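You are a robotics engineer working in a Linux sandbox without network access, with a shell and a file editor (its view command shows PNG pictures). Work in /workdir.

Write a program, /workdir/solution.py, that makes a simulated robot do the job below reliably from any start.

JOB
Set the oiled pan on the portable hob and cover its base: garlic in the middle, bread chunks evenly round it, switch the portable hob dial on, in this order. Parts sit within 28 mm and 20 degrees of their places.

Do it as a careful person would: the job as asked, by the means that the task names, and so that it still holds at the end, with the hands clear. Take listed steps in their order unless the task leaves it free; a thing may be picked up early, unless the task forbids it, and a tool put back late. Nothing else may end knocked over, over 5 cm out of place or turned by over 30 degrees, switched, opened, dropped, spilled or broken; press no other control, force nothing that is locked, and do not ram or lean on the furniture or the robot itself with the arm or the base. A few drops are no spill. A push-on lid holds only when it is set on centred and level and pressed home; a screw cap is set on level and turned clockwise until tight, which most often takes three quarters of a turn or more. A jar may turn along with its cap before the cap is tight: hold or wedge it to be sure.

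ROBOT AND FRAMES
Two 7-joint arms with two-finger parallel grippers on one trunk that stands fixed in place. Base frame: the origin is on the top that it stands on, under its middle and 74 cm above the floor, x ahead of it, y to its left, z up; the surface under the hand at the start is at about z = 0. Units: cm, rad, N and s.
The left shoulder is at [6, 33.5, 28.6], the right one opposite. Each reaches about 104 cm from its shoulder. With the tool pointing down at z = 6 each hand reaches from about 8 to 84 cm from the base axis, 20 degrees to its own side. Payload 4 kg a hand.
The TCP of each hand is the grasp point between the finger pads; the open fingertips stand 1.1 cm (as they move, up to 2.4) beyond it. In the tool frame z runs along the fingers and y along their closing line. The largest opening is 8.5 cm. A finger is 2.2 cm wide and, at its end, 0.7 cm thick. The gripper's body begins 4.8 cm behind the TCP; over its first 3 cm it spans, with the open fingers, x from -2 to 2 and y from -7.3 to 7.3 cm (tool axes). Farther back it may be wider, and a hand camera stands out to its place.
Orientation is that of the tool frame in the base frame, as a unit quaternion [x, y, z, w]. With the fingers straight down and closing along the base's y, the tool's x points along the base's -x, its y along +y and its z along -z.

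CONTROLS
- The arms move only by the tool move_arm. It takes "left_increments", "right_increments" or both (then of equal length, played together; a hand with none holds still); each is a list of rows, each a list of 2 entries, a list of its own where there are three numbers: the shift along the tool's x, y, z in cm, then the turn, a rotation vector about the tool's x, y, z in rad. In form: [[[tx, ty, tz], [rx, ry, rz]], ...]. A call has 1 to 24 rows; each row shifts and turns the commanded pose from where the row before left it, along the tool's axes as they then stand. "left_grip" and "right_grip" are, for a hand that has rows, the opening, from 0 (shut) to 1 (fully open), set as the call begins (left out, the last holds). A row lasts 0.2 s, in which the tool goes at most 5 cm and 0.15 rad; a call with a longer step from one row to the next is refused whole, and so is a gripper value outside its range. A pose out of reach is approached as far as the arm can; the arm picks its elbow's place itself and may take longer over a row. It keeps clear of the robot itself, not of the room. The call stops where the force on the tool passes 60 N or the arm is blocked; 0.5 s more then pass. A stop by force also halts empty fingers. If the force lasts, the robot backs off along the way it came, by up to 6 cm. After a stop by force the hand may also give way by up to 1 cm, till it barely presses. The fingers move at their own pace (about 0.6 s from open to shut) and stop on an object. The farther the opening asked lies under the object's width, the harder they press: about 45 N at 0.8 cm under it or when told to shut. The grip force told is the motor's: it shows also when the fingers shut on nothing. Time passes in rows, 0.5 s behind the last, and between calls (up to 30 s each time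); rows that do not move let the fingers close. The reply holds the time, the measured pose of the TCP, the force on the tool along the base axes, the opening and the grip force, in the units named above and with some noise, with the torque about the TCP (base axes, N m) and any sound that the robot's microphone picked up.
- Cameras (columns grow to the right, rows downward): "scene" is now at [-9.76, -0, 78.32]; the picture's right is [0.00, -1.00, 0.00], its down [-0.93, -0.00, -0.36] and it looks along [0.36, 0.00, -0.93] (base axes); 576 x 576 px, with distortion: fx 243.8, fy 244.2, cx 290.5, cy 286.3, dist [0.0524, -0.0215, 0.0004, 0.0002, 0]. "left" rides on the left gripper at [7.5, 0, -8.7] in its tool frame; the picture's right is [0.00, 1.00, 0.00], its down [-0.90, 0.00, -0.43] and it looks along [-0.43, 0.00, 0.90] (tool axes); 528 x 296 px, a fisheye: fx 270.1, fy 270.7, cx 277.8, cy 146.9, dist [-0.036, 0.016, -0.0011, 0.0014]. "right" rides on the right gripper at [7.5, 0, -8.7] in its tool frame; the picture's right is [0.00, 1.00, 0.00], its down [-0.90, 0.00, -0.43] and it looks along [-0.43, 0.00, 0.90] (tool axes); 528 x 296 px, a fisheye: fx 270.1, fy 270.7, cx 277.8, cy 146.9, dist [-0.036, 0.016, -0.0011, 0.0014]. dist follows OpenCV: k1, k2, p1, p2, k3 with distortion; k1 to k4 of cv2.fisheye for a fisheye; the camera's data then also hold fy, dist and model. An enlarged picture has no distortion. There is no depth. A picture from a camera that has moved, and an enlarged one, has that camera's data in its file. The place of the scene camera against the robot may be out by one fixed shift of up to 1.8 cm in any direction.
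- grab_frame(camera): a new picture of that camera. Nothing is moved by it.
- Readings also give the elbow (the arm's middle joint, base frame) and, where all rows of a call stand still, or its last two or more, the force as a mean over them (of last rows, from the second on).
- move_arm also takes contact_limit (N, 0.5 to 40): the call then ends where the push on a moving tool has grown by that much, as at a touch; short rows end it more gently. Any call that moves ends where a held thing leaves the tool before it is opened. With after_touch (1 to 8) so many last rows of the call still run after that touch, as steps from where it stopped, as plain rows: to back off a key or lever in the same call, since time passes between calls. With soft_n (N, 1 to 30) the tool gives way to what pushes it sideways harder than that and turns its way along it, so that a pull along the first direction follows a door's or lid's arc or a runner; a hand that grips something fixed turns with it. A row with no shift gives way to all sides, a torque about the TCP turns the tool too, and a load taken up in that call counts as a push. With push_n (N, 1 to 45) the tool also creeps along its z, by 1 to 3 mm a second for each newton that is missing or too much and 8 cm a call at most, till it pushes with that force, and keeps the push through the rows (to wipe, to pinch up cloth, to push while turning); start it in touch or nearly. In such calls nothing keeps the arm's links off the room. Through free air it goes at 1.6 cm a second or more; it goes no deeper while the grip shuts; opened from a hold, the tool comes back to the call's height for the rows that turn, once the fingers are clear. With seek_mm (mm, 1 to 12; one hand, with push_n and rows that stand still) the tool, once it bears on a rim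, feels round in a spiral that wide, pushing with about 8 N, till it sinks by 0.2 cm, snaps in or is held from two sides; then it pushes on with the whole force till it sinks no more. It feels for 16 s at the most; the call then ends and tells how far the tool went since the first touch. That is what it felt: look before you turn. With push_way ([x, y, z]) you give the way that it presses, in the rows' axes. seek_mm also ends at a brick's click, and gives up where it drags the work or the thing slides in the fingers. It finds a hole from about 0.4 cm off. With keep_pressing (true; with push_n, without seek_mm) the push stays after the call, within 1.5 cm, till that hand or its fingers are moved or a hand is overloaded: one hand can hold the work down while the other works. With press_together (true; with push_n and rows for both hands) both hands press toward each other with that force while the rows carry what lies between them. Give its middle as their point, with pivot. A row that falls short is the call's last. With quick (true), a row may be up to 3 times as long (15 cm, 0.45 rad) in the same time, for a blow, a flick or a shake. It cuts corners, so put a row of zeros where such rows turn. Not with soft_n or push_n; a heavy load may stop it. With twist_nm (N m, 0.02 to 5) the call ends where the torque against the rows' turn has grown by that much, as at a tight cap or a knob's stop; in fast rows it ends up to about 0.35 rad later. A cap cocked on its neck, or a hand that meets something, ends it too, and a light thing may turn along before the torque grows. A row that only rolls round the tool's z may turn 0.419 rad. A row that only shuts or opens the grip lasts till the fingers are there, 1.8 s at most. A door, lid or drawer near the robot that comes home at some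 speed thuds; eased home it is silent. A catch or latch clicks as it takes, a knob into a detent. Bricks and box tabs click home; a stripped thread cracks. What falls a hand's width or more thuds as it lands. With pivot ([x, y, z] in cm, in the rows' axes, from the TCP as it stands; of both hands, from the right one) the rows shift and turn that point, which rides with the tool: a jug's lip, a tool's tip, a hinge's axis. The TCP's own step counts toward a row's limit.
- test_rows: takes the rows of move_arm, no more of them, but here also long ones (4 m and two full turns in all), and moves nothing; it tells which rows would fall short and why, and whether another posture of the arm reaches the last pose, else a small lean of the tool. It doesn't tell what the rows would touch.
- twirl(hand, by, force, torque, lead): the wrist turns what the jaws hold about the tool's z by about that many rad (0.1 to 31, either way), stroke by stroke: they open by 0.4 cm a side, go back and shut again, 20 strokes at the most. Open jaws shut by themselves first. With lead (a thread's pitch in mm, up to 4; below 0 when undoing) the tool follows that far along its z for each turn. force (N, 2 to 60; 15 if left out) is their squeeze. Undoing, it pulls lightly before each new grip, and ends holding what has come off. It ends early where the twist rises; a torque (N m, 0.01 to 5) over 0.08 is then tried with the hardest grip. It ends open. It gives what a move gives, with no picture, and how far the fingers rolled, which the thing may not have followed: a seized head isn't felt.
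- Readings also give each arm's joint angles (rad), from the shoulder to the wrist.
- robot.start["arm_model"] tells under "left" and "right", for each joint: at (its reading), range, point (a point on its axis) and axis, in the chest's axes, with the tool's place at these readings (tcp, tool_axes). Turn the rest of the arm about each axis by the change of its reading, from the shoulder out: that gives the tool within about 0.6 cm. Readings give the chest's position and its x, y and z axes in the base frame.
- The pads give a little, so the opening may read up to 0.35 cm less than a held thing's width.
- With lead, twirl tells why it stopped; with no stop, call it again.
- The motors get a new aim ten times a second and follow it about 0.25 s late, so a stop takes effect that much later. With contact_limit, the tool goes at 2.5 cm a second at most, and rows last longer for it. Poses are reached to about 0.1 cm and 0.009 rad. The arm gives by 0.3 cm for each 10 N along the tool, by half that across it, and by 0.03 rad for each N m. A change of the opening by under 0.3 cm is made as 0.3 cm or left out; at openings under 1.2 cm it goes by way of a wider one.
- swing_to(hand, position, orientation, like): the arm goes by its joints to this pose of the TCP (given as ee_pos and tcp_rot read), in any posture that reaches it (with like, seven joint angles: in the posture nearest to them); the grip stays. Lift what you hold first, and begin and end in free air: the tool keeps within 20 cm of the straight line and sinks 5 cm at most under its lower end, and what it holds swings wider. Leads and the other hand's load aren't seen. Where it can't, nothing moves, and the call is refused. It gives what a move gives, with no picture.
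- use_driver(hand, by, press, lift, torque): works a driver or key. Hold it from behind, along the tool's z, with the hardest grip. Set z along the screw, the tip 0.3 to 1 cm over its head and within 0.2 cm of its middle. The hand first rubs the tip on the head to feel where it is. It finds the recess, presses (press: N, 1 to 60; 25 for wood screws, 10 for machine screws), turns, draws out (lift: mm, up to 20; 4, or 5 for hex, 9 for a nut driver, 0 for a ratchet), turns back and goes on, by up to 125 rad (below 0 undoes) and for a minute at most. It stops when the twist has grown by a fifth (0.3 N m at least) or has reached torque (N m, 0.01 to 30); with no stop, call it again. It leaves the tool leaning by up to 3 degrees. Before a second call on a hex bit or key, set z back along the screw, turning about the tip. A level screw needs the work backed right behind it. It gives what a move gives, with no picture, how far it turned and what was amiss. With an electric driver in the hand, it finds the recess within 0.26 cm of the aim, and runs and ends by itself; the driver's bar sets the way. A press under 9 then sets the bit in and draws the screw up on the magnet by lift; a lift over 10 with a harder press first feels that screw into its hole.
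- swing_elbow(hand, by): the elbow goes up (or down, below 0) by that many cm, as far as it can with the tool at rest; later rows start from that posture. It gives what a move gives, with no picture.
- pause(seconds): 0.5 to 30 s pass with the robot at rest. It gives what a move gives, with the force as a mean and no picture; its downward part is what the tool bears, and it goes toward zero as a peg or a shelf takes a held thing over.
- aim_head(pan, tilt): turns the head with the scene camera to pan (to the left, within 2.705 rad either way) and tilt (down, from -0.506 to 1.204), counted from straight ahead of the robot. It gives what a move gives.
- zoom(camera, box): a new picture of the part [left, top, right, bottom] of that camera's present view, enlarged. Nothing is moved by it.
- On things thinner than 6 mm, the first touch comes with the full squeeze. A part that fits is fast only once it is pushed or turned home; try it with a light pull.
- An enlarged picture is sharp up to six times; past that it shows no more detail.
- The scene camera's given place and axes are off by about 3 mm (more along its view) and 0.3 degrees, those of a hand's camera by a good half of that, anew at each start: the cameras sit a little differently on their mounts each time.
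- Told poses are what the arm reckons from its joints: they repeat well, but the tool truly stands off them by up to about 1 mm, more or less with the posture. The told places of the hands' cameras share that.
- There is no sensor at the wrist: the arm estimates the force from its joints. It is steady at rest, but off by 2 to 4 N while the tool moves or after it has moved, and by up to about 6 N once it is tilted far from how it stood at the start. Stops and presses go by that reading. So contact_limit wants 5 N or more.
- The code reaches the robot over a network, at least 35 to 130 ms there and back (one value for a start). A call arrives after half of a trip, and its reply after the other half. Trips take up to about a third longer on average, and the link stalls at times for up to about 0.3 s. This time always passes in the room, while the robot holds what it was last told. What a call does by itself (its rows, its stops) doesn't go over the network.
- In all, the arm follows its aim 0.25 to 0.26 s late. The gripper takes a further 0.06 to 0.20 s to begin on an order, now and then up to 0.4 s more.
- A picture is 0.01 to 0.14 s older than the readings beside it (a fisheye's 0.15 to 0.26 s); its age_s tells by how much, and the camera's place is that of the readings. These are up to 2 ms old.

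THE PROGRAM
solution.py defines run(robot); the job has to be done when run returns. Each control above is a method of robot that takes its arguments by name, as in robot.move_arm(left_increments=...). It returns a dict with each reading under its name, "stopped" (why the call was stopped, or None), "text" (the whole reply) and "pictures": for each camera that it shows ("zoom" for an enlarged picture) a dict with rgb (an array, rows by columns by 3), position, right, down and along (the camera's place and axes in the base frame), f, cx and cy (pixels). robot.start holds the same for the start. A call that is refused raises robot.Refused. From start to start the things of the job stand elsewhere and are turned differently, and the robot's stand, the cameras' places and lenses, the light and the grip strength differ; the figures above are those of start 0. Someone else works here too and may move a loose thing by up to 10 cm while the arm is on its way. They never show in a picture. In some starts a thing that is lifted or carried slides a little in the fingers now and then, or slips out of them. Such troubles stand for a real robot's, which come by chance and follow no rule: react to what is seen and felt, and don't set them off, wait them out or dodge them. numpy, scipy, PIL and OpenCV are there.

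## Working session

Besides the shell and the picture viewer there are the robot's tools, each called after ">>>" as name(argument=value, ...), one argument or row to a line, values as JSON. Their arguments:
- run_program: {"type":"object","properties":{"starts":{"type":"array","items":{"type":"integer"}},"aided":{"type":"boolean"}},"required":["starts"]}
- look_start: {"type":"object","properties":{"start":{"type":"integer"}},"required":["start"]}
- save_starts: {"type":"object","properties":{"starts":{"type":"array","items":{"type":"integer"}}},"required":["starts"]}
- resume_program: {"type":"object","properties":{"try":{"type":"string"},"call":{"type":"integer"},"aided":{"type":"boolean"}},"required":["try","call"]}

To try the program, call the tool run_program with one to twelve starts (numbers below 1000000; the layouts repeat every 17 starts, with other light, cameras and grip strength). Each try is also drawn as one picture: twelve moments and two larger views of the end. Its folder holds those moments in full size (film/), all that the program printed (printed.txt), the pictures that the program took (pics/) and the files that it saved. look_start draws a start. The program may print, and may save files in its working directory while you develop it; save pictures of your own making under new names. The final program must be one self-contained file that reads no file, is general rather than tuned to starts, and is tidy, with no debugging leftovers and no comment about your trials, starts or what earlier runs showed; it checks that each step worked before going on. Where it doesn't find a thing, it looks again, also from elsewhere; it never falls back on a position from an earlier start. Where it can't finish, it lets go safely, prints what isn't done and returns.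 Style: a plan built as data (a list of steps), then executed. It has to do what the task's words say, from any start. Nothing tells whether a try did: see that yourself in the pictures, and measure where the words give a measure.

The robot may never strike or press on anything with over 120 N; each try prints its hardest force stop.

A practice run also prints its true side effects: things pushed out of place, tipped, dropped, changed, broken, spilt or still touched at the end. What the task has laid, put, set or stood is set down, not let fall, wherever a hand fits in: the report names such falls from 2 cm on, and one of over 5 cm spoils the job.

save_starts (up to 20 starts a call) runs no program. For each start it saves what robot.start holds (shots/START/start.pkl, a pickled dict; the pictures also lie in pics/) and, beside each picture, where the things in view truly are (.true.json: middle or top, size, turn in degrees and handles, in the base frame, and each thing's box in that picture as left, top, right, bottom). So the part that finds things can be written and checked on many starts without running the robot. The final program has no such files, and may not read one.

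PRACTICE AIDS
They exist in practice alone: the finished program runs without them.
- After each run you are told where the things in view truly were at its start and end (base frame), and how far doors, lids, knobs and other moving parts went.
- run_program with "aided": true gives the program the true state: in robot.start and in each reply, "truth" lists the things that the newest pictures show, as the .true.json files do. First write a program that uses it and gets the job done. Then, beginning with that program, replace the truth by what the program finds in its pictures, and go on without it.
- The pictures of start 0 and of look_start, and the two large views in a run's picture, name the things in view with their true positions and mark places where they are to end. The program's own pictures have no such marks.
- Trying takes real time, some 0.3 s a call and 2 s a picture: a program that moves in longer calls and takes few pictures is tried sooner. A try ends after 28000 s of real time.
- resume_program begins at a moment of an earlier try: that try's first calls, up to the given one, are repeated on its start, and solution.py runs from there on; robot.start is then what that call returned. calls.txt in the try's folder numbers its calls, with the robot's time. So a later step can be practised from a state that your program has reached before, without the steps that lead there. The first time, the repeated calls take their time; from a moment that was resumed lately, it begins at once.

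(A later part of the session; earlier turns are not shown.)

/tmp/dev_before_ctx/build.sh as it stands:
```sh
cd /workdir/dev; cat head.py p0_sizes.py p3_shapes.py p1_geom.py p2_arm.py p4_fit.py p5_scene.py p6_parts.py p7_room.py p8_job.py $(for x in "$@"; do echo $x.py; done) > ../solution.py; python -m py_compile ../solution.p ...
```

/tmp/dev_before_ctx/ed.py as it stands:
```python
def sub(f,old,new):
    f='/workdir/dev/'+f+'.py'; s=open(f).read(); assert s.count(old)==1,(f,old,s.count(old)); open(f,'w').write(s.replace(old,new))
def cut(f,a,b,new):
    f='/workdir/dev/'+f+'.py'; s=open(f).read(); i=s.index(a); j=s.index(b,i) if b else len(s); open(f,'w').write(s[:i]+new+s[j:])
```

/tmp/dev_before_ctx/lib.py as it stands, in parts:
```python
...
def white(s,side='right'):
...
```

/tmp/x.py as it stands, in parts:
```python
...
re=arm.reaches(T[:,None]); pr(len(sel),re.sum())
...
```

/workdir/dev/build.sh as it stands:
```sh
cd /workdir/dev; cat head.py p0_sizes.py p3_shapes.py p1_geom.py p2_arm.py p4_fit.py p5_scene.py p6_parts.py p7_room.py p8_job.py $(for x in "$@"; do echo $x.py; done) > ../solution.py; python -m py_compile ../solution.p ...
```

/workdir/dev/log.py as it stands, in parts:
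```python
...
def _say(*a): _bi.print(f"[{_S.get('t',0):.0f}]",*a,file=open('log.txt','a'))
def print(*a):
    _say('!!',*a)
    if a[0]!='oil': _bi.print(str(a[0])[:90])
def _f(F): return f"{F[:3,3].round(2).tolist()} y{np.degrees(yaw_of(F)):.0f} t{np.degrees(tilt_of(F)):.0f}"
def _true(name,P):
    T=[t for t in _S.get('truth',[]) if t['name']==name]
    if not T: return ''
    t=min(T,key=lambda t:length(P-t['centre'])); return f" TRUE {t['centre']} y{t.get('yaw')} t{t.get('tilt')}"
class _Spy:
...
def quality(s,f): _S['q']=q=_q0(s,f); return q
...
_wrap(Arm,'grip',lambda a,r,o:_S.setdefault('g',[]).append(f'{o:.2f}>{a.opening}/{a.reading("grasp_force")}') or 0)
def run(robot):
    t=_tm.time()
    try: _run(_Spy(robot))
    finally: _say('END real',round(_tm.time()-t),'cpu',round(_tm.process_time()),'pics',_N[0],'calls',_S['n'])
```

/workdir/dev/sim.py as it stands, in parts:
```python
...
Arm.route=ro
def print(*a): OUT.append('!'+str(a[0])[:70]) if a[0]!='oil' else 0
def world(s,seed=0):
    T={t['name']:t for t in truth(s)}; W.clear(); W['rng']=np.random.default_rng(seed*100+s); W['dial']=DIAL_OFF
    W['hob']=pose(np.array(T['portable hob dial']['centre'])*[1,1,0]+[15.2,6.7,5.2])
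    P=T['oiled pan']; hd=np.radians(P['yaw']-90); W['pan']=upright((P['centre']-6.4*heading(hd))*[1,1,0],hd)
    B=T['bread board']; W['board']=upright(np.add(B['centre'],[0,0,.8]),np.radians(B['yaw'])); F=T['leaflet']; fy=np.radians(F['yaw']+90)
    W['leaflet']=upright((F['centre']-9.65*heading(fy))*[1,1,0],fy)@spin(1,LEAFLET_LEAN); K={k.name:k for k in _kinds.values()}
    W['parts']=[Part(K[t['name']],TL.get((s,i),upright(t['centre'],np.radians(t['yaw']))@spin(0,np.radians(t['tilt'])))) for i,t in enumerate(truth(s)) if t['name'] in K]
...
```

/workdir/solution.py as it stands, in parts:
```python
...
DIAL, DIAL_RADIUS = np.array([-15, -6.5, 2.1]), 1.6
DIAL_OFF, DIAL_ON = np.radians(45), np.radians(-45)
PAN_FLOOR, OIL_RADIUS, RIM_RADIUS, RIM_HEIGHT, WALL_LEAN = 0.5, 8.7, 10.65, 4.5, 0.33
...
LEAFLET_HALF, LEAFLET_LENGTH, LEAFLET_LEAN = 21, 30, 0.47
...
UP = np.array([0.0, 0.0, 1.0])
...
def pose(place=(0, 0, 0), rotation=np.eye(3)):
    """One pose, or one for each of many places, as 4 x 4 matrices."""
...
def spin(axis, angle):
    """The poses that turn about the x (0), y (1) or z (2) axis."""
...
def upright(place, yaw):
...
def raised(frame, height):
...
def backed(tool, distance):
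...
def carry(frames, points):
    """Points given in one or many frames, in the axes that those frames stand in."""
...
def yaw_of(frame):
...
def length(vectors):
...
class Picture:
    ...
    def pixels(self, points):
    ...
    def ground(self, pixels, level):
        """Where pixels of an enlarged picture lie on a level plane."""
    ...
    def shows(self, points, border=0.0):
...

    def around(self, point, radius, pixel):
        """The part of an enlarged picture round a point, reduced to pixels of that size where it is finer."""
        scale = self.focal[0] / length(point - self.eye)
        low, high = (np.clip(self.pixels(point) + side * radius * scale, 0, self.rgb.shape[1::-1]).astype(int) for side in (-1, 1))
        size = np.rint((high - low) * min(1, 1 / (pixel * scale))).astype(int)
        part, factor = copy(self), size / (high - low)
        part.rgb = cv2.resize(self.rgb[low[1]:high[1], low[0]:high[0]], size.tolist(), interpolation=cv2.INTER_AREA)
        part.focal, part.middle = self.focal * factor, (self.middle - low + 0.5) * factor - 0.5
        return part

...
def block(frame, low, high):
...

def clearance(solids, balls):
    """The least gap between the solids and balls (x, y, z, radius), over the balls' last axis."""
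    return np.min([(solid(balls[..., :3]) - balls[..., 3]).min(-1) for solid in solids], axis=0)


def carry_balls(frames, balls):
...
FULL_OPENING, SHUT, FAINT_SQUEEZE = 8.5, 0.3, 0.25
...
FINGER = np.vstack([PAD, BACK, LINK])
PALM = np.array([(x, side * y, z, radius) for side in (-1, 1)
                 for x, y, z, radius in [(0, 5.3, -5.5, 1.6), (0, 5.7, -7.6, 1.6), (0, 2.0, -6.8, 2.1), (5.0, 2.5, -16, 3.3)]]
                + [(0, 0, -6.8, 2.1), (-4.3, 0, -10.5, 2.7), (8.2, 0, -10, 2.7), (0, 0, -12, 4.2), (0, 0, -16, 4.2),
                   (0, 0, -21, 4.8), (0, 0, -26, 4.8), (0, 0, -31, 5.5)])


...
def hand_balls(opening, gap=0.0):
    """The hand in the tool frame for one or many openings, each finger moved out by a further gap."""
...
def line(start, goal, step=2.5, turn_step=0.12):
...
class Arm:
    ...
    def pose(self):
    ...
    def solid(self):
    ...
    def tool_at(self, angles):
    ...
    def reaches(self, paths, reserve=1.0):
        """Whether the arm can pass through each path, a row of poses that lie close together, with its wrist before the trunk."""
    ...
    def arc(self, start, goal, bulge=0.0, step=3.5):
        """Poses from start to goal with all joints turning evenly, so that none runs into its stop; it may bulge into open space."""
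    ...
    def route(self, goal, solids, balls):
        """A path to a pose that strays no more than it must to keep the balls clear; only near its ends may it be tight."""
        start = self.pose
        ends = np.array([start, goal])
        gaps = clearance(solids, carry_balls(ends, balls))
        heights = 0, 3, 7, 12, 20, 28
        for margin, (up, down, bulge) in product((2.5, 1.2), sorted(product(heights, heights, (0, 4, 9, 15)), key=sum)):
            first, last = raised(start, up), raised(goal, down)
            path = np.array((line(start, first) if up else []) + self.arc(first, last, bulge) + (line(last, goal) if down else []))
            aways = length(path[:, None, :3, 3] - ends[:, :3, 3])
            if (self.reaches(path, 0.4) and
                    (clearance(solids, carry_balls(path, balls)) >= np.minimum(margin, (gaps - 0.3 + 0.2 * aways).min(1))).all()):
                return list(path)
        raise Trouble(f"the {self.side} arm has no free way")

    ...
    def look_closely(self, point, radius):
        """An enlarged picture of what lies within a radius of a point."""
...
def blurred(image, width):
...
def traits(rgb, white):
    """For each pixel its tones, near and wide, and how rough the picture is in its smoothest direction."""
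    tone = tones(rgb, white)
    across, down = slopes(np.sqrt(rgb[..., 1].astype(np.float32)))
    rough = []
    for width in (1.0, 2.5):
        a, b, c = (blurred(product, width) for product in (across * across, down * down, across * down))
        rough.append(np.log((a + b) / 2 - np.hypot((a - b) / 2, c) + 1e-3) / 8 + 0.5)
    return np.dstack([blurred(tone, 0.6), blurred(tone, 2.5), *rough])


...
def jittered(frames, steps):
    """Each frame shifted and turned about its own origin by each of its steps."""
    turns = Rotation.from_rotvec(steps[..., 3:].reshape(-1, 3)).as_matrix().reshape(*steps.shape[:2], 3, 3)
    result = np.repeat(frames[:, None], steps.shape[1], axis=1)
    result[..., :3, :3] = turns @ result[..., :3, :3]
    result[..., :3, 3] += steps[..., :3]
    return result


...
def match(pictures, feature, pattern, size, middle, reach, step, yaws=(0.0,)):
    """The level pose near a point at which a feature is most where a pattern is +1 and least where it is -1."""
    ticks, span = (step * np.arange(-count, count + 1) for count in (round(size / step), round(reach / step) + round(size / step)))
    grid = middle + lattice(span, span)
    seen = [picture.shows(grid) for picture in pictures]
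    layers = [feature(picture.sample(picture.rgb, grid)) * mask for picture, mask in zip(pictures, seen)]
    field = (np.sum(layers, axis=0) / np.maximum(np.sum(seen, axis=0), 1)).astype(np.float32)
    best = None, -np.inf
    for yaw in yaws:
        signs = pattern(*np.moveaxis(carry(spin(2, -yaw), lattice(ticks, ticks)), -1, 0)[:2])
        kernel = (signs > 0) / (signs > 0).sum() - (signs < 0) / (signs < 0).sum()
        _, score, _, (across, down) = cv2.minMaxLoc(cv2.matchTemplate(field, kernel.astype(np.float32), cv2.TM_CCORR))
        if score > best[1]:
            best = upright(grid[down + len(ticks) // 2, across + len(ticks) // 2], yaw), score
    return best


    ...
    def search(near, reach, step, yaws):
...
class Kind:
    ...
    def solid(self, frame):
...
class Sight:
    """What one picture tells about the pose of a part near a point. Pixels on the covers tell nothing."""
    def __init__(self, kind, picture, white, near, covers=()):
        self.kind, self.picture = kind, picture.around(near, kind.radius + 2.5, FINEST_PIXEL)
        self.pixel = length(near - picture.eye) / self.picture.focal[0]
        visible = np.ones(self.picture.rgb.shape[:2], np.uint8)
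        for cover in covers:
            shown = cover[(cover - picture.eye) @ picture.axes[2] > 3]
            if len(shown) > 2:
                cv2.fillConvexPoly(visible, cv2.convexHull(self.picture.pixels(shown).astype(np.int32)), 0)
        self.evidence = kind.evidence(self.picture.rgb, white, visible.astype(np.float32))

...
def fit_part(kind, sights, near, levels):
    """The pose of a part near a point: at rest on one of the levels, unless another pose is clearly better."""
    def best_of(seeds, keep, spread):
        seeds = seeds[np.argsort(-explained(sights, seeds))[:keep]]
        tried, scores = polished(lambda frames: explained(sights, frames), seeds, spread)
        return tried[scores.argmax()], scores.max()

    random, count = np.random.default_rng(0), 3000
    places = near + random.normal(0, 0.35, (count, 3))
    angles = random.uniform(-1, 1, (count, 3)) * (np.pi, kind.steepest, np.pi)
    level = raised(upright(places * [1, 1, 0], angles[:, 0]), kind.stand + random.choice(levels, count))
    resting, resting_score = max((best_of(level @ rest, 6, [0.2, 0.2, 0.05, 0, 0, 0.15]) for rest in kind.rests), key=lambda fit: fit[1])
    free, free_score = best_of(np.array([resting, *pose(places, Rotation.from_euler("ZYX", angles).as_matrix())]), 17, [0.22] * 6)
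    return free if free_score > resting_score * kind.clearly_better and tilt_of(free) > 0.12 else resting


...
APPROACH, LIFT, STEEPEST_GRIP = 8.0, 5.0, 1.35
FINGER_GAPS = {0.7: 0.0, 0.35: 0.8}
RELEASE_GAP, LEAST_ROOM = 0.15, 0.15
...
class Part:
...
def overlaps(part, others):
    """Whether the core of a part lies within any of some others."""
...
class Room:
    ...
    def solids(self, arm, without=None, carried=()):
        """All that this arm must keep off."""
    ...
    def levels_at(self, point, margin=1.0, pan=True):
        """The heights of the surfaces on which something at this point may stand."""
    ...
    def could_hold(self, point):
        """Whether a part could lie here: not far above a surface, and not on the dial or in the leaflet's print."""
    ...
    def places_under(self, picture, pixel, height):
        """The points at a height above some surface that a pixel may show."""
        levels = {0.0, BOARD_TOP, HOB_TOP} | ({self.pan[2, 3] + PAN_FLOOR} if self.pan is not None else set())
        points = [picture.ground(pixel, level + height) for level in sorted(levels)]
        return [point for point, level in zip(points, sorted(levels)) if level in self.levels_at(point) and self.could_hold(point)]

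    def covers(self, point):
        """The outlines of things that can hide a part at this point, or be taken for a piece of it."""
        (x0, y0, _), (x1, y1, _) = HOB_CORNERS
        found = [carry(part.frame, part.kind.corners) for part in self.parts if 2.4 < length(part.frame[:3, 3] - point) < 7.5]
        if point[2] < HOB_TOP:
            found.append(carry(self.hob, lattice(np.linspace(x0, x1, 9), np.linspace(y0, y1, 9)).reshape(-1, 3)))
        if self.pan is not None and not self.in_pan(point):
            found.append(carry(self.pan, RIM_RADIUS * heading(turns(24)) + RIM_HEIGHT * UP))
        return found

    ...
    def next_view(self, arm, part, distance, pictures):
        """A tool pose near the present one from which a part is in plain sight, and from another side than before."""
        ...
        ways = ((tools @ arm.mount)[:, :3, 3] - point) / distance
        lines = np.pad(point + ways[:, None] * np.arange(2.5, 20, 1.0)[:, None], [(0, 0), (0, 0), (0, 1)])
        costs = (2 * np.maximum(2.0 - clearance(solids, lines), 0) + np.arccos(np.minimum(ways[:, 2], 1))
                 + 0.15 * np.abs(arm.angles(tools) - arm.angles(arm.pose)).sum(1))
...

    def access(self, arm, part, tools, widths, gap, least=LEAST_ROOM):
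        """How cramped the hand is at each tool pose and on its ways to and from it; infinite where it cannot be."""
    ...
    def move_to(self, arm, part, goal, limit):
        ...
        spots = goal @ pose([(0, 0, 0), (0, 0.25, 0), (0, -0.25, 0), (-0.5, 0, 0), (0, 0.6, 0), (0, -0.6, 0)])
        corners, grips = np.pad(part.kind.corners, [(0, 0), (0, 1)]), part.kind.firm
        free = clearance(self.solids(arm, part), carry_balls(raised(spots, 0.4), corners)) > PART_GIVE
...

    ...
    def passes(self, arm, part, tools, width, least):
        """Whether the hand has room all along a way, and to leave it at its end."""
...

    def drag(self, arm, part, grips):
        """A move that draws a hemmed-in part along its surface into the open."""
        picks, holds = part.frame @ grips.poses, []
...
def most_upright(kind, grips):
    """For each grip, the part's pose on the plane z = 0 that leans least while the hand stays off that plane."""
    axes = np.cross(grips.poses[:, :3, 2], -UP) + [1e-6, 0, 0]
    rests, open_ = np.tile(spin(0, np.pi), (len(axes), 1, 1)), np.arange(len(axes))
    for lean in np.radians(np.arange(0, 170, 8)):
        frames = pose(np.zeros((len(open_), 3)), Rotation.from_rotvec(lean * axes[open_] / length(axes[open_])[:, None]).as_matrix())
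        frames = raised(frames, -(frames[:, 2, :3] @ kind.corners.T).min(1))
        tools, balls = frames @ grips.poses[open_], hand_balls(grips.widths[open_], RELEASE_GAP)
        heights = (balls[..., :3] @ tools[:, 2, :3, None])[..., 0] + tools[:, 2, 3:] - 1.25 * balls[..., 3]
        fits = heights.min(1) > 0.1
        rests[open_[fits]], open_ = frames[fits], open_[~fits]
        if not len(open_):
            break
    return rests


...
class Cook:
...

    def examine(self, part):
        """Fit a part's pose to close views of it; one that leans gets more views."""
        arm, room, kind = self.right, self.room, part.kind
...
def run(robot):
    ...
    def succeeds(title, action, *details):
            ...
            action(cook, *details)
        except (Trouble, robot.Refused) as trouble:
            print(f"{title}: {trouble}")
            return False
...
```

```bash
cd /workdir && for f in p0_sizes p3_shapes p1_geom p2_arm p4_fit p5_scene p6_parts p7_room p8_job; do awk -v f=$f 'length>125{print f":"NR":"$0}' dev/$f.py; done; python - <<'E'
import ast,re
s=open('solution.py').read(); t=ast.parse(s)
names=[n.name for n in ast.walk(t) if isinstance(n,(ast.FunctionDef,ast.ClassDef))]+[x.id for n in t.body if isinstance(n,ast.Assign) for tg in n.targets for x in ast.walk(tg) if isinstance(x,ast.Name)]
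print([n for n in names if len(re.findall(r'\b'+n+r'\b',s))<2])
E
```

```text
p1_geom:123:        low, high = (np.clip(self.pixels(point) + side * radius * scale, 0, self.rgb.shape[1::-1]).astype(int) for side in (-1, 1))
p2_arm:16:LINK = np.array([(0, 2.0, -6.0, 1.5)] + [(x, y, z, 0) for x in (-1.95, 1.95) for y, z in ((-0.3, -5.4), (1.0, -4.6), (2.3, -4.5))])
p2_arm:19:                 for x, y, z, radius in [(0, 5.3, -5.5, 1.6), (0, 5.7, -7.6, 1.6), (0, 2.0, -6.8, 2.1), (5.0, 2.5, -16, 3.3)]]
p2_arm:90:        bend = np.arccos(np.clip((x * x + y * y + z * z - self.upper ** 2 - self.fore ** 2) / (2 * self.upper * self.fore), -1, 1))
p2_arm:99:        wrist = pose(self.shoulder) @ spin(2, swing) @ spin(1, lean) @ pose(self.upper * UP) @ spin(1, bend) @ pose(self.fore * UP)
p2_arm:103:        """Whether the arm can pass through each path, a row of poses that lie close together, with its wrist before the trunk."""
p2_arm:111:        """Poses from start to goal with all joints turning evenly, so that none runs into its stop; it may bulge into open space."""
p2_arm:116:            return pose(np.outer(bulge * np.sin(np.pi * shares), inward / length(inward))) @ self.tool_at(first + np.outer(shares, last - first))
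p2_arm:130:            path = np.array((line(start, first) if up else []) + self.arc(first, last, bulge) + (line(last, goal) if down else []))
p2_arm:133:                    (clearance(solids, carry_balls(path, balls)) >= np.minimum(margin, (gaps - 0.3 + 0.2 * aways).min(1))).all()):
p5_scene:7:    ticks, span = (step * np.arange(-count, count + 1) for count in (round(size / step), round(reach / step) + round(size / step)))
p6_parts:92:        costs = 4 * (firm.min(1) - light.min(1)) - 1 + 3 * abs(touches @ np.cross(way, UP)) + 3 * np.maximum(touches[:, 2], 0)
p6_parts:209:    resting, resting_score = max((best_of(level @ rest, 6, [0.2, 0.2, 0.05, 0, 0, 0.15]) for rest in kind.rests), key=lambda fit: fit[1])
p6_parts:210:    free, free_score = best_of(np.array([resting, *pose(places, Rotation.from_euler("ZYX", angles).as_matrix())]), 17, [0.22] * 6)
p7_room:113:        in_print = self.leaflet is not None and block(self.leaflet, (-0.5, -LEAFLET_HALF - 2, -9), (40, LEAFLET_HALF + 2, 40))(point[None])[0] < 0
p7_room:122:        return [point for point, level in zip(points, sorted(levels)) if level in self.levels_at(point) and self.could_hold(point)]
p7_room:127:        found = [carry(part.frame, part.kind.corners) for part in self.parts if 2.4 < length(part.frame[:3, 3] - point) < 7.5]
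p7_room:135:        """How ill each point suits a part: for want of room, or as it lies near the trunk or out towards the table's edge."""
p7_room:170:        ways = np.stack([backed(tools, back) for back in (APPROACH, 4, 1.4, 0.5, 0)] + [raised(tools, up) for up in (2, LIFT)], 1)
p7_room:216:        return min((costs[plain] + self.access(arm, part, frame @ grips.poses[plain], grips.widths[plain], max(FINGER_GAPS))).min(), 8)
p7_room:244:        whole, core = (np.pad(carry(raised(part.frame, 0.3), size * part.kind.corners), [(0, 0), (0, 1)]) for size in (1, share))
p7_room:251:            rubs, gaps = (np.minimum.accumulate(clearance(solids, carry_balls(pose(shifts), balls))) for balls in (whole, core))
p7_room:262:        return arm.reaches(tools) and gaps.min() > least and self.access(arm, part, tools[-1:], [width], RELEASE_GAP, least)[0] < np.inf
p7_room:277:        """A move that pushes a part into the open with the fingers shut. It can turn on the way, so only its core must pass."""
p7_room:290:                if cost < 8 and self.access(arm, part, tools[:1], [SHUT], 0, 0)[0] < np.inf and self.passes(arm, part, tools, SHUT, 0):
p7_room:329:            level = upright(places, yaw_of(self.pan) + way * np.interp(shares, [0, lateness / (1 + lateness), 1], [0, 1 / (1 + lateness), 1]))
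p7_room:355:        frames = pose(np.zeros((len(open_), 3)), Rotation.from_rotvec(lean * axes[open_] / length(axes[open_])[:, None]).as_matrix())
p8_job:55:        usable = arm.reaches(goals[:, None]) & (clearance(self.room.solids(arm), carry_balls(goals, hand_balls(FULL_OPENING))) > 3.5)
p8_job:219:        showing = [picture for picture in pictures if picture.shows(near, picture.focal[0] * 1.5 / length(near - picture.eye))]
p8_job:241:        return [(Part(kind, frame), merit / kind.convincing - 0.25 * sum(length(frame[:3, 3] - spot) < 2 for spot in room.vacant_spots))
p8_job:257:        if quality(sights, frame) < 0.85 * kind.convincing or overlaps(Part(kind, frame), [other for other in room.parts if other is not part]):
p8_job:301:        """Whether the part is still between the fingers. So light a grip may not show in the force; then the camera tells."""
p8_job:307:        return quality([Sight(kind, arm.look_closely(frame[:3, 3], 4.2), self.white[arm], frame[:3, 3], fingers)], frame) > 0.1
['run', 'DIAL_OFF']
```

```bash
cd /workdir && cp -r dev dev_bak_042 2>/dev/null; cat > /tmp/e.py <<'E'
exec(open('/workdir/dev/ed.py').read())
import re
def fold(s):
    out=''; 
    while True:
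        m=re.search(r'clearance\(',s)
        if not m: return out+s
        i=m.end(); d=1; j=i
        while d: d+= (s[j] in '([') - (s[j] in ')]'); j+=1
        inner=s[i:j-1]; k=inner.find('carry_balls(')
        if k>=0 and inner.endswith(')'): inner=inner[:k]+inner[k+12:-1]
        out+=s[:i]+inner+')'; s=s[j:]
for f in 'p2_arm p7_room p8_job sim'.split():
    p=f'/workdir/dev/{f}.py'; s=open(p).read(); open(p,'w').write(fold(s))
cut('p1_geom','def clearance(',None,'''def clearance(solids, frames, balls):
    """The least gap between the solids and a set of balls (x, y, z, radius) that is given in one or many frames."""
    centres = carry(frames, balls[..., :3])
    return np.min([(solid(centres) - balls[..., 3]).min(-1) for solid in solids], axis=0)


def as_balls(points):
    return np.concatenate([points, 0 * points[..., :1]], -1)
''')
sub('p7_room','''        lines = np.pad(point + ways[:, None] * np.arange(2.5, 20, 1.0)[:, None], [(0, 0), (0, 0), (0, 1)])
        costs = (2 * np.maximum(2.0 - clearance(solids, lines), 0)''','''        lines = as_balls(ways[:, None] * np.arange(2.5, 20, 1.0)[:, None])
        costs = (2 * np.maximum(2.0 - clearance(solids, pose(point), lines), 0)''')
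sub('p7_room','np.pad(part.kind.corners, [(0, 0), (0, 1)])','as_balls(part.kind.corners)')
sub('p7_room','(np.pad(carry(raised(part.frame, 0.3), size * part.kind.corners), [(0, 0), (0, 1)]) for','(as_balls(carry(raised(part.frame, 0.3), size * part.kind.corners)) for')
sub('p0_sizes','DIAL_OFF, DIAL_ON = np.radians(45), np.radians(-45)','DIAL_ON = np.radians(-45)')
sub('sim',"W['dial']=DIAL_OFF","W['dial']=-DIAL_ON")
sub('p1_geom','''        scale = self.focal[0] / length(point - self.eye)
        low, high = (np.clip(self.pixels(point) + side * radius * scale, 0, self.rgb.shape[1::-1]).astype(int) for side in (-1, 1))
''','''        middle, scale = self.pixels(point), self.scale_at(point)
        low, high = (np.clip(middle + side * radius * scale, 0, self.rgb.shape[1::-1]).astype(int) for side in (-1, 1))
''')
sub('p1_geom','''    def around(self''','''    def scale_at(self, point):
        """Pixels per centimetre at a point."""
        return self.focal[0] / length(point - self.eye)

    def around(self''')
sub('p8_job','picture.shows(near, picture.focal[0] * 1.5 / length(near - picture.eye))','picture.shows(near, 1.5 * picture.scale_at(near))')
sub('p6_parts','length(near - picture.eye) / self.picture.focal[0]','1 / self.picture.scale_at(near)')
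sub('p2_arm','''LINK = np.array([(0, 2.0, -6.0, 1.5)] + [(x, y, z, 0) for x in (-1.95, 1.95) for y, z in ((-0.3, -5.4), (1.0, -4.6), (2.3, -4.5))])
''','''LINK = np.array([(x, y, z, 0) for x in (-1.95, 1.95) for y, z in ((-0.3, -5.4), (1.0, -4.6), (2.3, -4.5))]
                + [(0, 2.0, -6.0, 1.5)])
''')
sub('p2_arm','''PALM = np.array([(x, side * y, z, radius) for side in (-1, 1)
                 for x, y, z, radius in [(0, 5.3, -5.5, 1.6), (0, 5.7, -7.6, 1.6), (0, 2.0, -6.8, 2.1), (5.0, 2.5, -16, 3.3)]]
                + [(0, 0, -6.8, 2.1), (-4.3, 0, -10.5, 2.7), (8.2, 0, -10, 2.7), (0, 0, -12, 4.2), (0, 0, -16, 4.2),
                   (0, 0, -21, 4.8), (0, 0, -26, 4.8), (0, 0, -31, 5.5)])
''','''FLANK = np.array([(0, 5.3, -5.5, 1.6), (0, 5.7, -7.6, 1.6), (0, 2.0, -6.8, 2.1), (5.0, 2.5, -16, 3.3)])
PALM = np.vstack([FLANK, FLANK * [1, -1, 1, 1], (0, 0, -6.8, 2.1), (-4.3, 0, -10.5, 2.7), (8.2, 0, -10, 2.7),
                  (0, 0, -12, 4.2), (0, 0, -16, 4.2), (0, 0, -21, 4.8), (0, 0, -26, 4.8), (0, 0, -31, 5.5)])
''')
sub('p2_arm','''        bend = np.arccos(np.clip((x * x + y * y + z * z - self.upper ** 2 - self.fore ** 2) / (2 * self.upper * self.fore), -1, 1))
''','''        cosine = (x * x + y * y + z * z - self.upper ** 2 - self.fore ** 2) / (2 * self.upper * self.fore)
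        bend = np.arccos(np.clip(cosine, -1, 1))
''')
sub('p2_arm','''        wrist = pose(self.shoulder) @ spin(2, swing) @ spin(1, lean) @ pose(self.upper * UP) @ spin(1, bend) @ pose(self.fore * UP)
''','''        elbow = pose(self.shoulder) @ spin(2, swing) @ spin(1, lean) @ pose(self.upper * UP)
        wrist = elbow @ spin(1, bend) @ pose(self.fore * UP)
''')
sub('p2_arm','"""Whether the arm can pass through each path, a row of poses that lie close together, with its wrist before the trunk."""','"""Whether the arm can pass along each path, a row of close poses, with its wrist before the trunk."""')
sub('p2_arm','"""Poses from start to goal with all joints turning evenly, so that none runs into its stop; it may bulge into open space."""','"""Poses from start to goal with all joints turning evenly, off their stops; it may bulge into open space."""')
sub('p2_arm','''            return pose(np.outer(bulge * np.sin(np.pi * shares), inward / length(inward))) @ self.tool_at(first + np.outer(shares, last - first))
''','''            shifts = np.outer(bulge * np.sin(np.pi * shares), inward / length(inward))
            return pose(shifts) @ self.tool_at(first + np.outer(shares, last - first))
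''')
cut('p2_arm','            path = np.array((line(start, first)','                return list(path)','''            rise, descent = line(start, first) if up else [], line(last, goal) if down else []
            path = np.array(rise + self.arc(first, last, bulge) + descent)
            needs = np.minimum(margin, (gaps - 0.3 + 0.2 * length(path[:, None, :3, 3] - ends[:, :3, 3])).min(1))
            if self.reaches(path, 0.4) and (clearance(solids, path, balls) >= needs).all():
''')
sub('p5_scene','''    ticks, span = (step * np.arange(-count, count + 1) for count in (round(size / step), round(reach / step) + round(size / step)))
''','''    half = round(size / step)
    ticks, span = (step * np.arange(-count, count + 1) for count in (half, half + round(reach / step)))
''')
sub('p5_scene','grid[down + len(ticks) // 2, across + len(ticks) // 2]','grid[down + half, across + half]')
sub('p6_parts','''        costs = 4 * (firm.min(1) - light.min(1)) - 1 + 3 * abs(touches @ np.cross(way, UP)) + 3 * np.maximum(touches[:, 2], 0)
''','''        off_centre = abs(touches @ np.cross(way, UP)) + np.maximum(touches[:, 2], 0)
        costs = 4 * (firm.min(1) - light.min(1)) - 1 + 3 * off_centre
''')
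cut('p6_parts','    resting, resting_score = max(','    return free if','''    fits = [best_of(level @ rest, 6, [0.2, 0.2, 0.05, 0, 0, 0.15]) for rest in kind.rests]
    resting, resting_score = max(fits, key=lambda fit: fit[1])
    tumbled = pose(places, Rotation.from_euler("ZYX", angles).as_matrix())
    free, free_score = best_of(np.array([resting, *tumbled]), 17, [0.22] * 6)
''')
sub('p7_room','''        in_print = self.leaflet is not None and block(self.leaflet, (-0.5, -LEAFLET_HALF - 2, -9), (40, LEAFLET_HALF + 2, 40))(point[None])[0] < 0
''','''        behind = (-0.5, -LEAFLET_HALF - 2, -9), (40, LEAFLET_HALF + 2, 40)
        in_print = self.leaflet is not None and block(self.leaflet, *behind)(point[None])[0] < 0
''')
cut('p7_room','        points = [picture.ground(pixel, level + height)','\n    def covers','''        points = {level: picture.ground(pixel, level + height) for level in sorted(levels)}
        return [point for level, point in points.items() if level in self.levels_at(point) and self.could_hold(point)]
''')
sub('p7_room','''        found = [carry(part.frame, part.kind.corners) for part in self.parts if 2.4 < length(part.frame[:3, 3] - point) < 7.5]
''','''        neighbours = [part for part in self.parts if 2.4 < length(part.frame[:3, 3] - point) < 7.5]
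        found = [carry(part.frame, part.kind.corners) for part in neighbours]
''')
sub('p7_room','''"""How ill each point suits a part: for want of room, or as it lies near the trunk or out towards the table's edge."""''','''"""How ill each point suits a part: for want of room, or as it lies near the trunk or the table's edge."""''')
sub('p7_room','''[backed(tools, back) for back in (APPROACH, 4, 1.4, 0.5, 0)] + [raised(tools, up) for up in (2, LIFT)], 1)''','''[backed(tools, back) for back in (APPROACH, 4, 1.4, 0.5, 0)]
                        + [raised(tools, up) for up in (2, LIFT)], 1)''')
sub('p7_room','''        return min((costs[plain] + self.access(arm, part, frame @ grips.poses[plain], grips.widths[plain], max(FINGER_GAPS))).min(), 8)
''','''        cramped = self.access(arm, part, frame @ grips.poses[plain], grips.widths[plain], max(FINGER_GAPS))
        return min((costs[plain] + cramped).min(), 8)
''')
cut('p7_room','        gaps = clearance(self.solids(arm, part), tools, hand_balls(width))','\n    def drag','''        return (arm.reaches(tools) and clearance(self.solids(arm, part), tools, hand_balls(width)).min() > least
                and self.access(arm, part, tools[-1:], [width], RELEASE_GAP, least)[0] < np.inf)
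''')
sub('p7_room','"""A move that pushes a part into the open with the fingers shut. It can turn on the way, so only its core must pass."""','"""A move that pushes a part into the open with shut fingers. It can turn, so only its core must pass."""')
sub('p7_room','''                if cost < 8 and self.access(arm, part, tools[:1], [SHUT], 0, 0)[0] < np.inf and self.passes(arm, part, tools, SHUT, 0):
''','''                if (cost < 8 and self.access(arm, part, tools[:1], [SHUT], 0, 0)[0] < np.inf
                        and self.passes(arm, part, tools, SHUT, 0)):
''')
sub('p7_room','''            level = upright(places, yaw_of(self.pan) + way * np.interp(shares, [0, lateness / (1 + lateness), 1], [0, 1 / (1 + lateness), 1]))
''','''            turned = np.interp(shares, [0, lateness / (1 + lateness), 1], [0, 1 / (1 + lateness), 1])
            level = upright(places, yaw_of(self.pan) + way * turned)
''')
cut('p7_room','    axes = np.cross(grips.poses[:, :3, 2]','    return rests','''    axes = np.cross(grips.poses[:, :3, 2], -UP) + [1e-6, 0, 0]
    axes /= length(axes)[:, None]
    rests, left = np.tile(spin(0, np.pi), (len(axes), 1, 1)), np.arange(len(axes))
    for lean in np.radians(np.arange(0, 170, 8)):
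        frames = pose(np.zeros((len(left), 3)), Rotation.from_rotvec(lean * axes[left]).as_matrix())
        frames = raised(frames, -(frames[:, 2, :3] @ kind.corners.T).min(1))
        tools, balls = frames @ grips.poses[left], hand_balls(grips.widths[left], RELEASE_GAP)
        heights = (balls[..., :3] @ tools[:, 2, :3, None])[..., 0] + tools[:, 2, 3:] - 1.25 * balls[..., 3]
        fits = heights.min(1) > 0.1
        rests[left[fits]], left = frames[fits], left[~fits]
        if not len(left):
            break
''')
cut('p8_job','        return [(Part(kind, frame), merit','\n    def examine','''        doubts = [sum(length(frame[:3, 3] - spot) < 2 for spot in room.vacant_spots) for frame, _ in found]
        return [(Part(kind, frame), merit / kind.convincing - 0.25 * doubt) for (frame, merit), doubt in zip(found, doubts)]
''')
sub('p8_job','''        if quality(sights, frame) < 0.85 * kind.convincing or overlaps(Part(kind, frame), [other for other in room.parts if other is not part]):
''','''        others = [other for other in room.parts if other is not part]
        if quality(sights, frame) < 0.85 * kind.convincing or overlaps(Part(kind, frame), others):
''')
sub('p8_job','"""Whether the part is still between the fingers. So light a grip may not show in the force; then the camera tells."""','"""Whether the part is still between the fingers. Where the force is too faint to tell, the camera does."""')
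sub('p8_job','''        return quality([Sight(kind, arm.look_closely(frame[:3, 3], 4.2), self.white[arm], frame[:3, 3], fingers)], frame) > 0.1
''','''        sight = Sight(kind, arm.look_closely(frame[:3, 3], 4.2), self.white[arm], frame[:3, 3], fingers)
        return quality([sight], frame) > 0.1
''')
sub('p4_fit','(blurred(product, width) for product in','(blurred(moment, width) for moment in')
sub('p4_fit','    turns = Rotation.from_rotvec(steps','    rotations = Rotation.from_rotvec(steps')
sub('p4_fit','= turns @ result','= rotations @ result')
sub('p8_job','''        except (Trouble, robot.Refused) as trouble:
''','''        except Exception as trouble:
''')
sub('log',"def run(robot):\n","def print(*a):\n    _say('!!',*a)\n    e=_sys.exc_info()[1]\n    if e is not None and not isinstance(e,Trouble): _say('EXC',_tb.format_exc()[-900:])\n    if a[0].strip(): _bi.print(str(a[0])[:70])\nimport sys as _sys\ndef run(robot):\n")
sub('sim',"def print(*a): OUT.append('!'+str(a[0])[:70]) if a[0]!='oil' else 0","def print(*a):\n    OUT.append('!'+str(a[0])[:70]); e=sys.exc_info()[1]\n    if e is not None and not isinstance(e,Trouble): OUT.append(traceback.format_exc()[-500:])")
E
python /tmp/e.py && sh dev/build.sh && awk 'length>125{print NR": "$0}' solution.py; grep -n carry_balls dev/p*.py dev/sim.py dev/cover.py dev/t9.py dev/log.py; export OMP_NUM_THREADS=1; (python dev/sim.py 0 3 7 10 > /tmp/s1.txt 2>&1 & python dev/sim.py 8 9 13 15 > /tmp/s2.txt 2>&1; wait; cat /tmp/s1.txt /tmp/s2.txt | cut -c1-600)
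```

```text
1764 ../solution.py
0: cpu 90 t 545 | pan side 105 | ASIDE([ 44 -16] t0>0 c3.9 w2.5 s12,12) | 3.0/w2.3/s15,15 | 2.4 | 2.1 | 2.1 | 3.1/w3.7/s30,30 | 3.1/w3.7/s33,0 | ASIDE([ 13 -19] t0>0 c6.3 w3.7 s45,45) | 3.0 | ASIDE([ 16 -27] t0>8 c7.6 w4.1 s33,25) | 2.8 | ASIDE([ 27 -12] t45>8 c3.6 w4.4 s10,29) | 2.7 | OK
3: cpu 134 t 615 | pan side -105 | PUSH[-6.  2.]([23 -1] t151>151 c7.4 w0.3 s6,6) | ASIDE([17  1] t162>96 c16.9 w2.3 s29,56) | ASIDE([ 41 -23] t118>56 c9.3 w1.8 s23,39) | ASIDE([ 41 -23] t56>40 c6.7 w2.0 s7,20) | 3.0/w2.3/s0,0 | 2.6 | 2.6 | 2.1 | 2.1 | 1.9 | 3.6/w3.7/s0,0 | 2.7 | ASIDE([ 32 -29] t0>0 c3.6 w4.2 s15,15) | 3.9/w3.7/s15,15 | OK
7: cpu 70 t 515 | pan side 105 | DRAG[-11. -11.]([46 -7] t0>0 c4.0 w2.7 s11,11) | 3.0/w2.3/s15,15 | 2.0 | 2.0 | 2.8 | 2.1 | 2.3 | 2.6 | ASIDE([ 22 -34] t0>0 c2.8 w4.2 s30,30) | 3.9/w3.7/s15,15 | ASIDE([20 -7] t0>0 c4.7 w4.0 s15,15) | 2.3 | OK
10: cpu 81 t 520 | pan side -45 | 4.1/w2.3/s15,15 | 2.1 | 2.1 | 2.3 | 2.3 | 2.3 | ASIDE([ 21 -43] t0>0 c2.8 w3.7 s30,30) | 3.6/w3.7/s15,15 | ASIDE([ 29 -19] t0>0 c5.8 w3.7 s15,15) | 2.6 | ASIDE([ 47 -17] t99>32 c7.0 w3.9 s14,60) | 3.8/w3.7/s0,0 | OK
8: cpu 75 t 593 | pan side -45 | DRAG[ 0. -6.]([ 22 -24] t0>0 c3.4 w2.7 s24,24) | 4.8/w2.3/s30,30 | 3.3/w4.0/s15,15 | 2.6 | 3.8/w4.0/s15,15 | 2.0 | 2.3 | 2.3 | ASIDE([ 20 -17] t0>0 c6.8 w4.1 s21,21) | 3.5/w3.7/s15,15 | ASIDE([51 -8] t163>120 c15.8 w3.7 s2,45) | ASIDE([ 37 -16] t174>72 c12.8 w4.2 s41,61) | ASIDE([ 38 -17] t117>16 c5.9 w4.5 s42,60) | 2.5 | OK
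9: cpu 68 t 540 | pan side 45 | pan side -45 | DRAG[-0. -5.]([ 49 -31] t0>0 c4.4 w2.5 s26,26) | 1.5 | 2.0 | 2.7 | 2.8 | 2.1 | 2.3 | 2.9 | ASIDE([22 -9] t0>8 c6.6 w4.3 s21,13) | 2.5 | ASIDE([ 23 -34] t0>0 c4.6 w4.2 s45,45) | 2.6 | OK
13: cpu 81 t 517 | pan side -90 | DRAG[-2. -4.]([14 -6] t0>0 c5.0 w2.7 s21,21) | 5.0/w2.5/s15,15 | 2.2 | 2.1 | 2.1 | 2.1 | 3.1/w3.7/s15,15 | ASIDE([ 23 -37] t0>0 c2.8 w4.2 s30,30) | 3.1/w3.7/s15,15 | ASIDE([ 13 -23] t0>0 c4.2 w3.7 s30,30) | 3.2/w3.7/s15,15 | DRAG[ -4. -11.]([42 -8] t0>0 c1.9 w4.3 s12,12) | 3.3/w3.7/s15,15 | OK
15: cpu 90 t 616 | pan side -45 | ASIDE([ 29 -37] t0>8 c4.1 w2.3 s30,22) | 3.0/w2.3/s15,15 | 2.1 | 1.9 | 2.8 | 1.6 | 3.4/w3.7/s0,0 | ASIDE([ 18 -18] t0>0 c2.8 w4.2 s30,30) | 4.2/w3.7/s15,15 | ASIDE([ 18 -26] t0>0 c4.1 w3.7 s45,45) | 2.4 | DRAG[-28.  -0.]([47 -7] t80>80 c2.5 w3.9 s8,8) | ASIDE([19 -7] t79>16 c3.4 w4.2 s37,25) | 3.7/w3.7/s15,15 | OK
```

```bash
cd /workdir && sh dev/build.sh log && df -h /workdir | tail -1 && du -sh runs
```

```text
1847 ../solution.py
/dev/vda        252G  6.8G   75G   9% /
4.0G	runs
```

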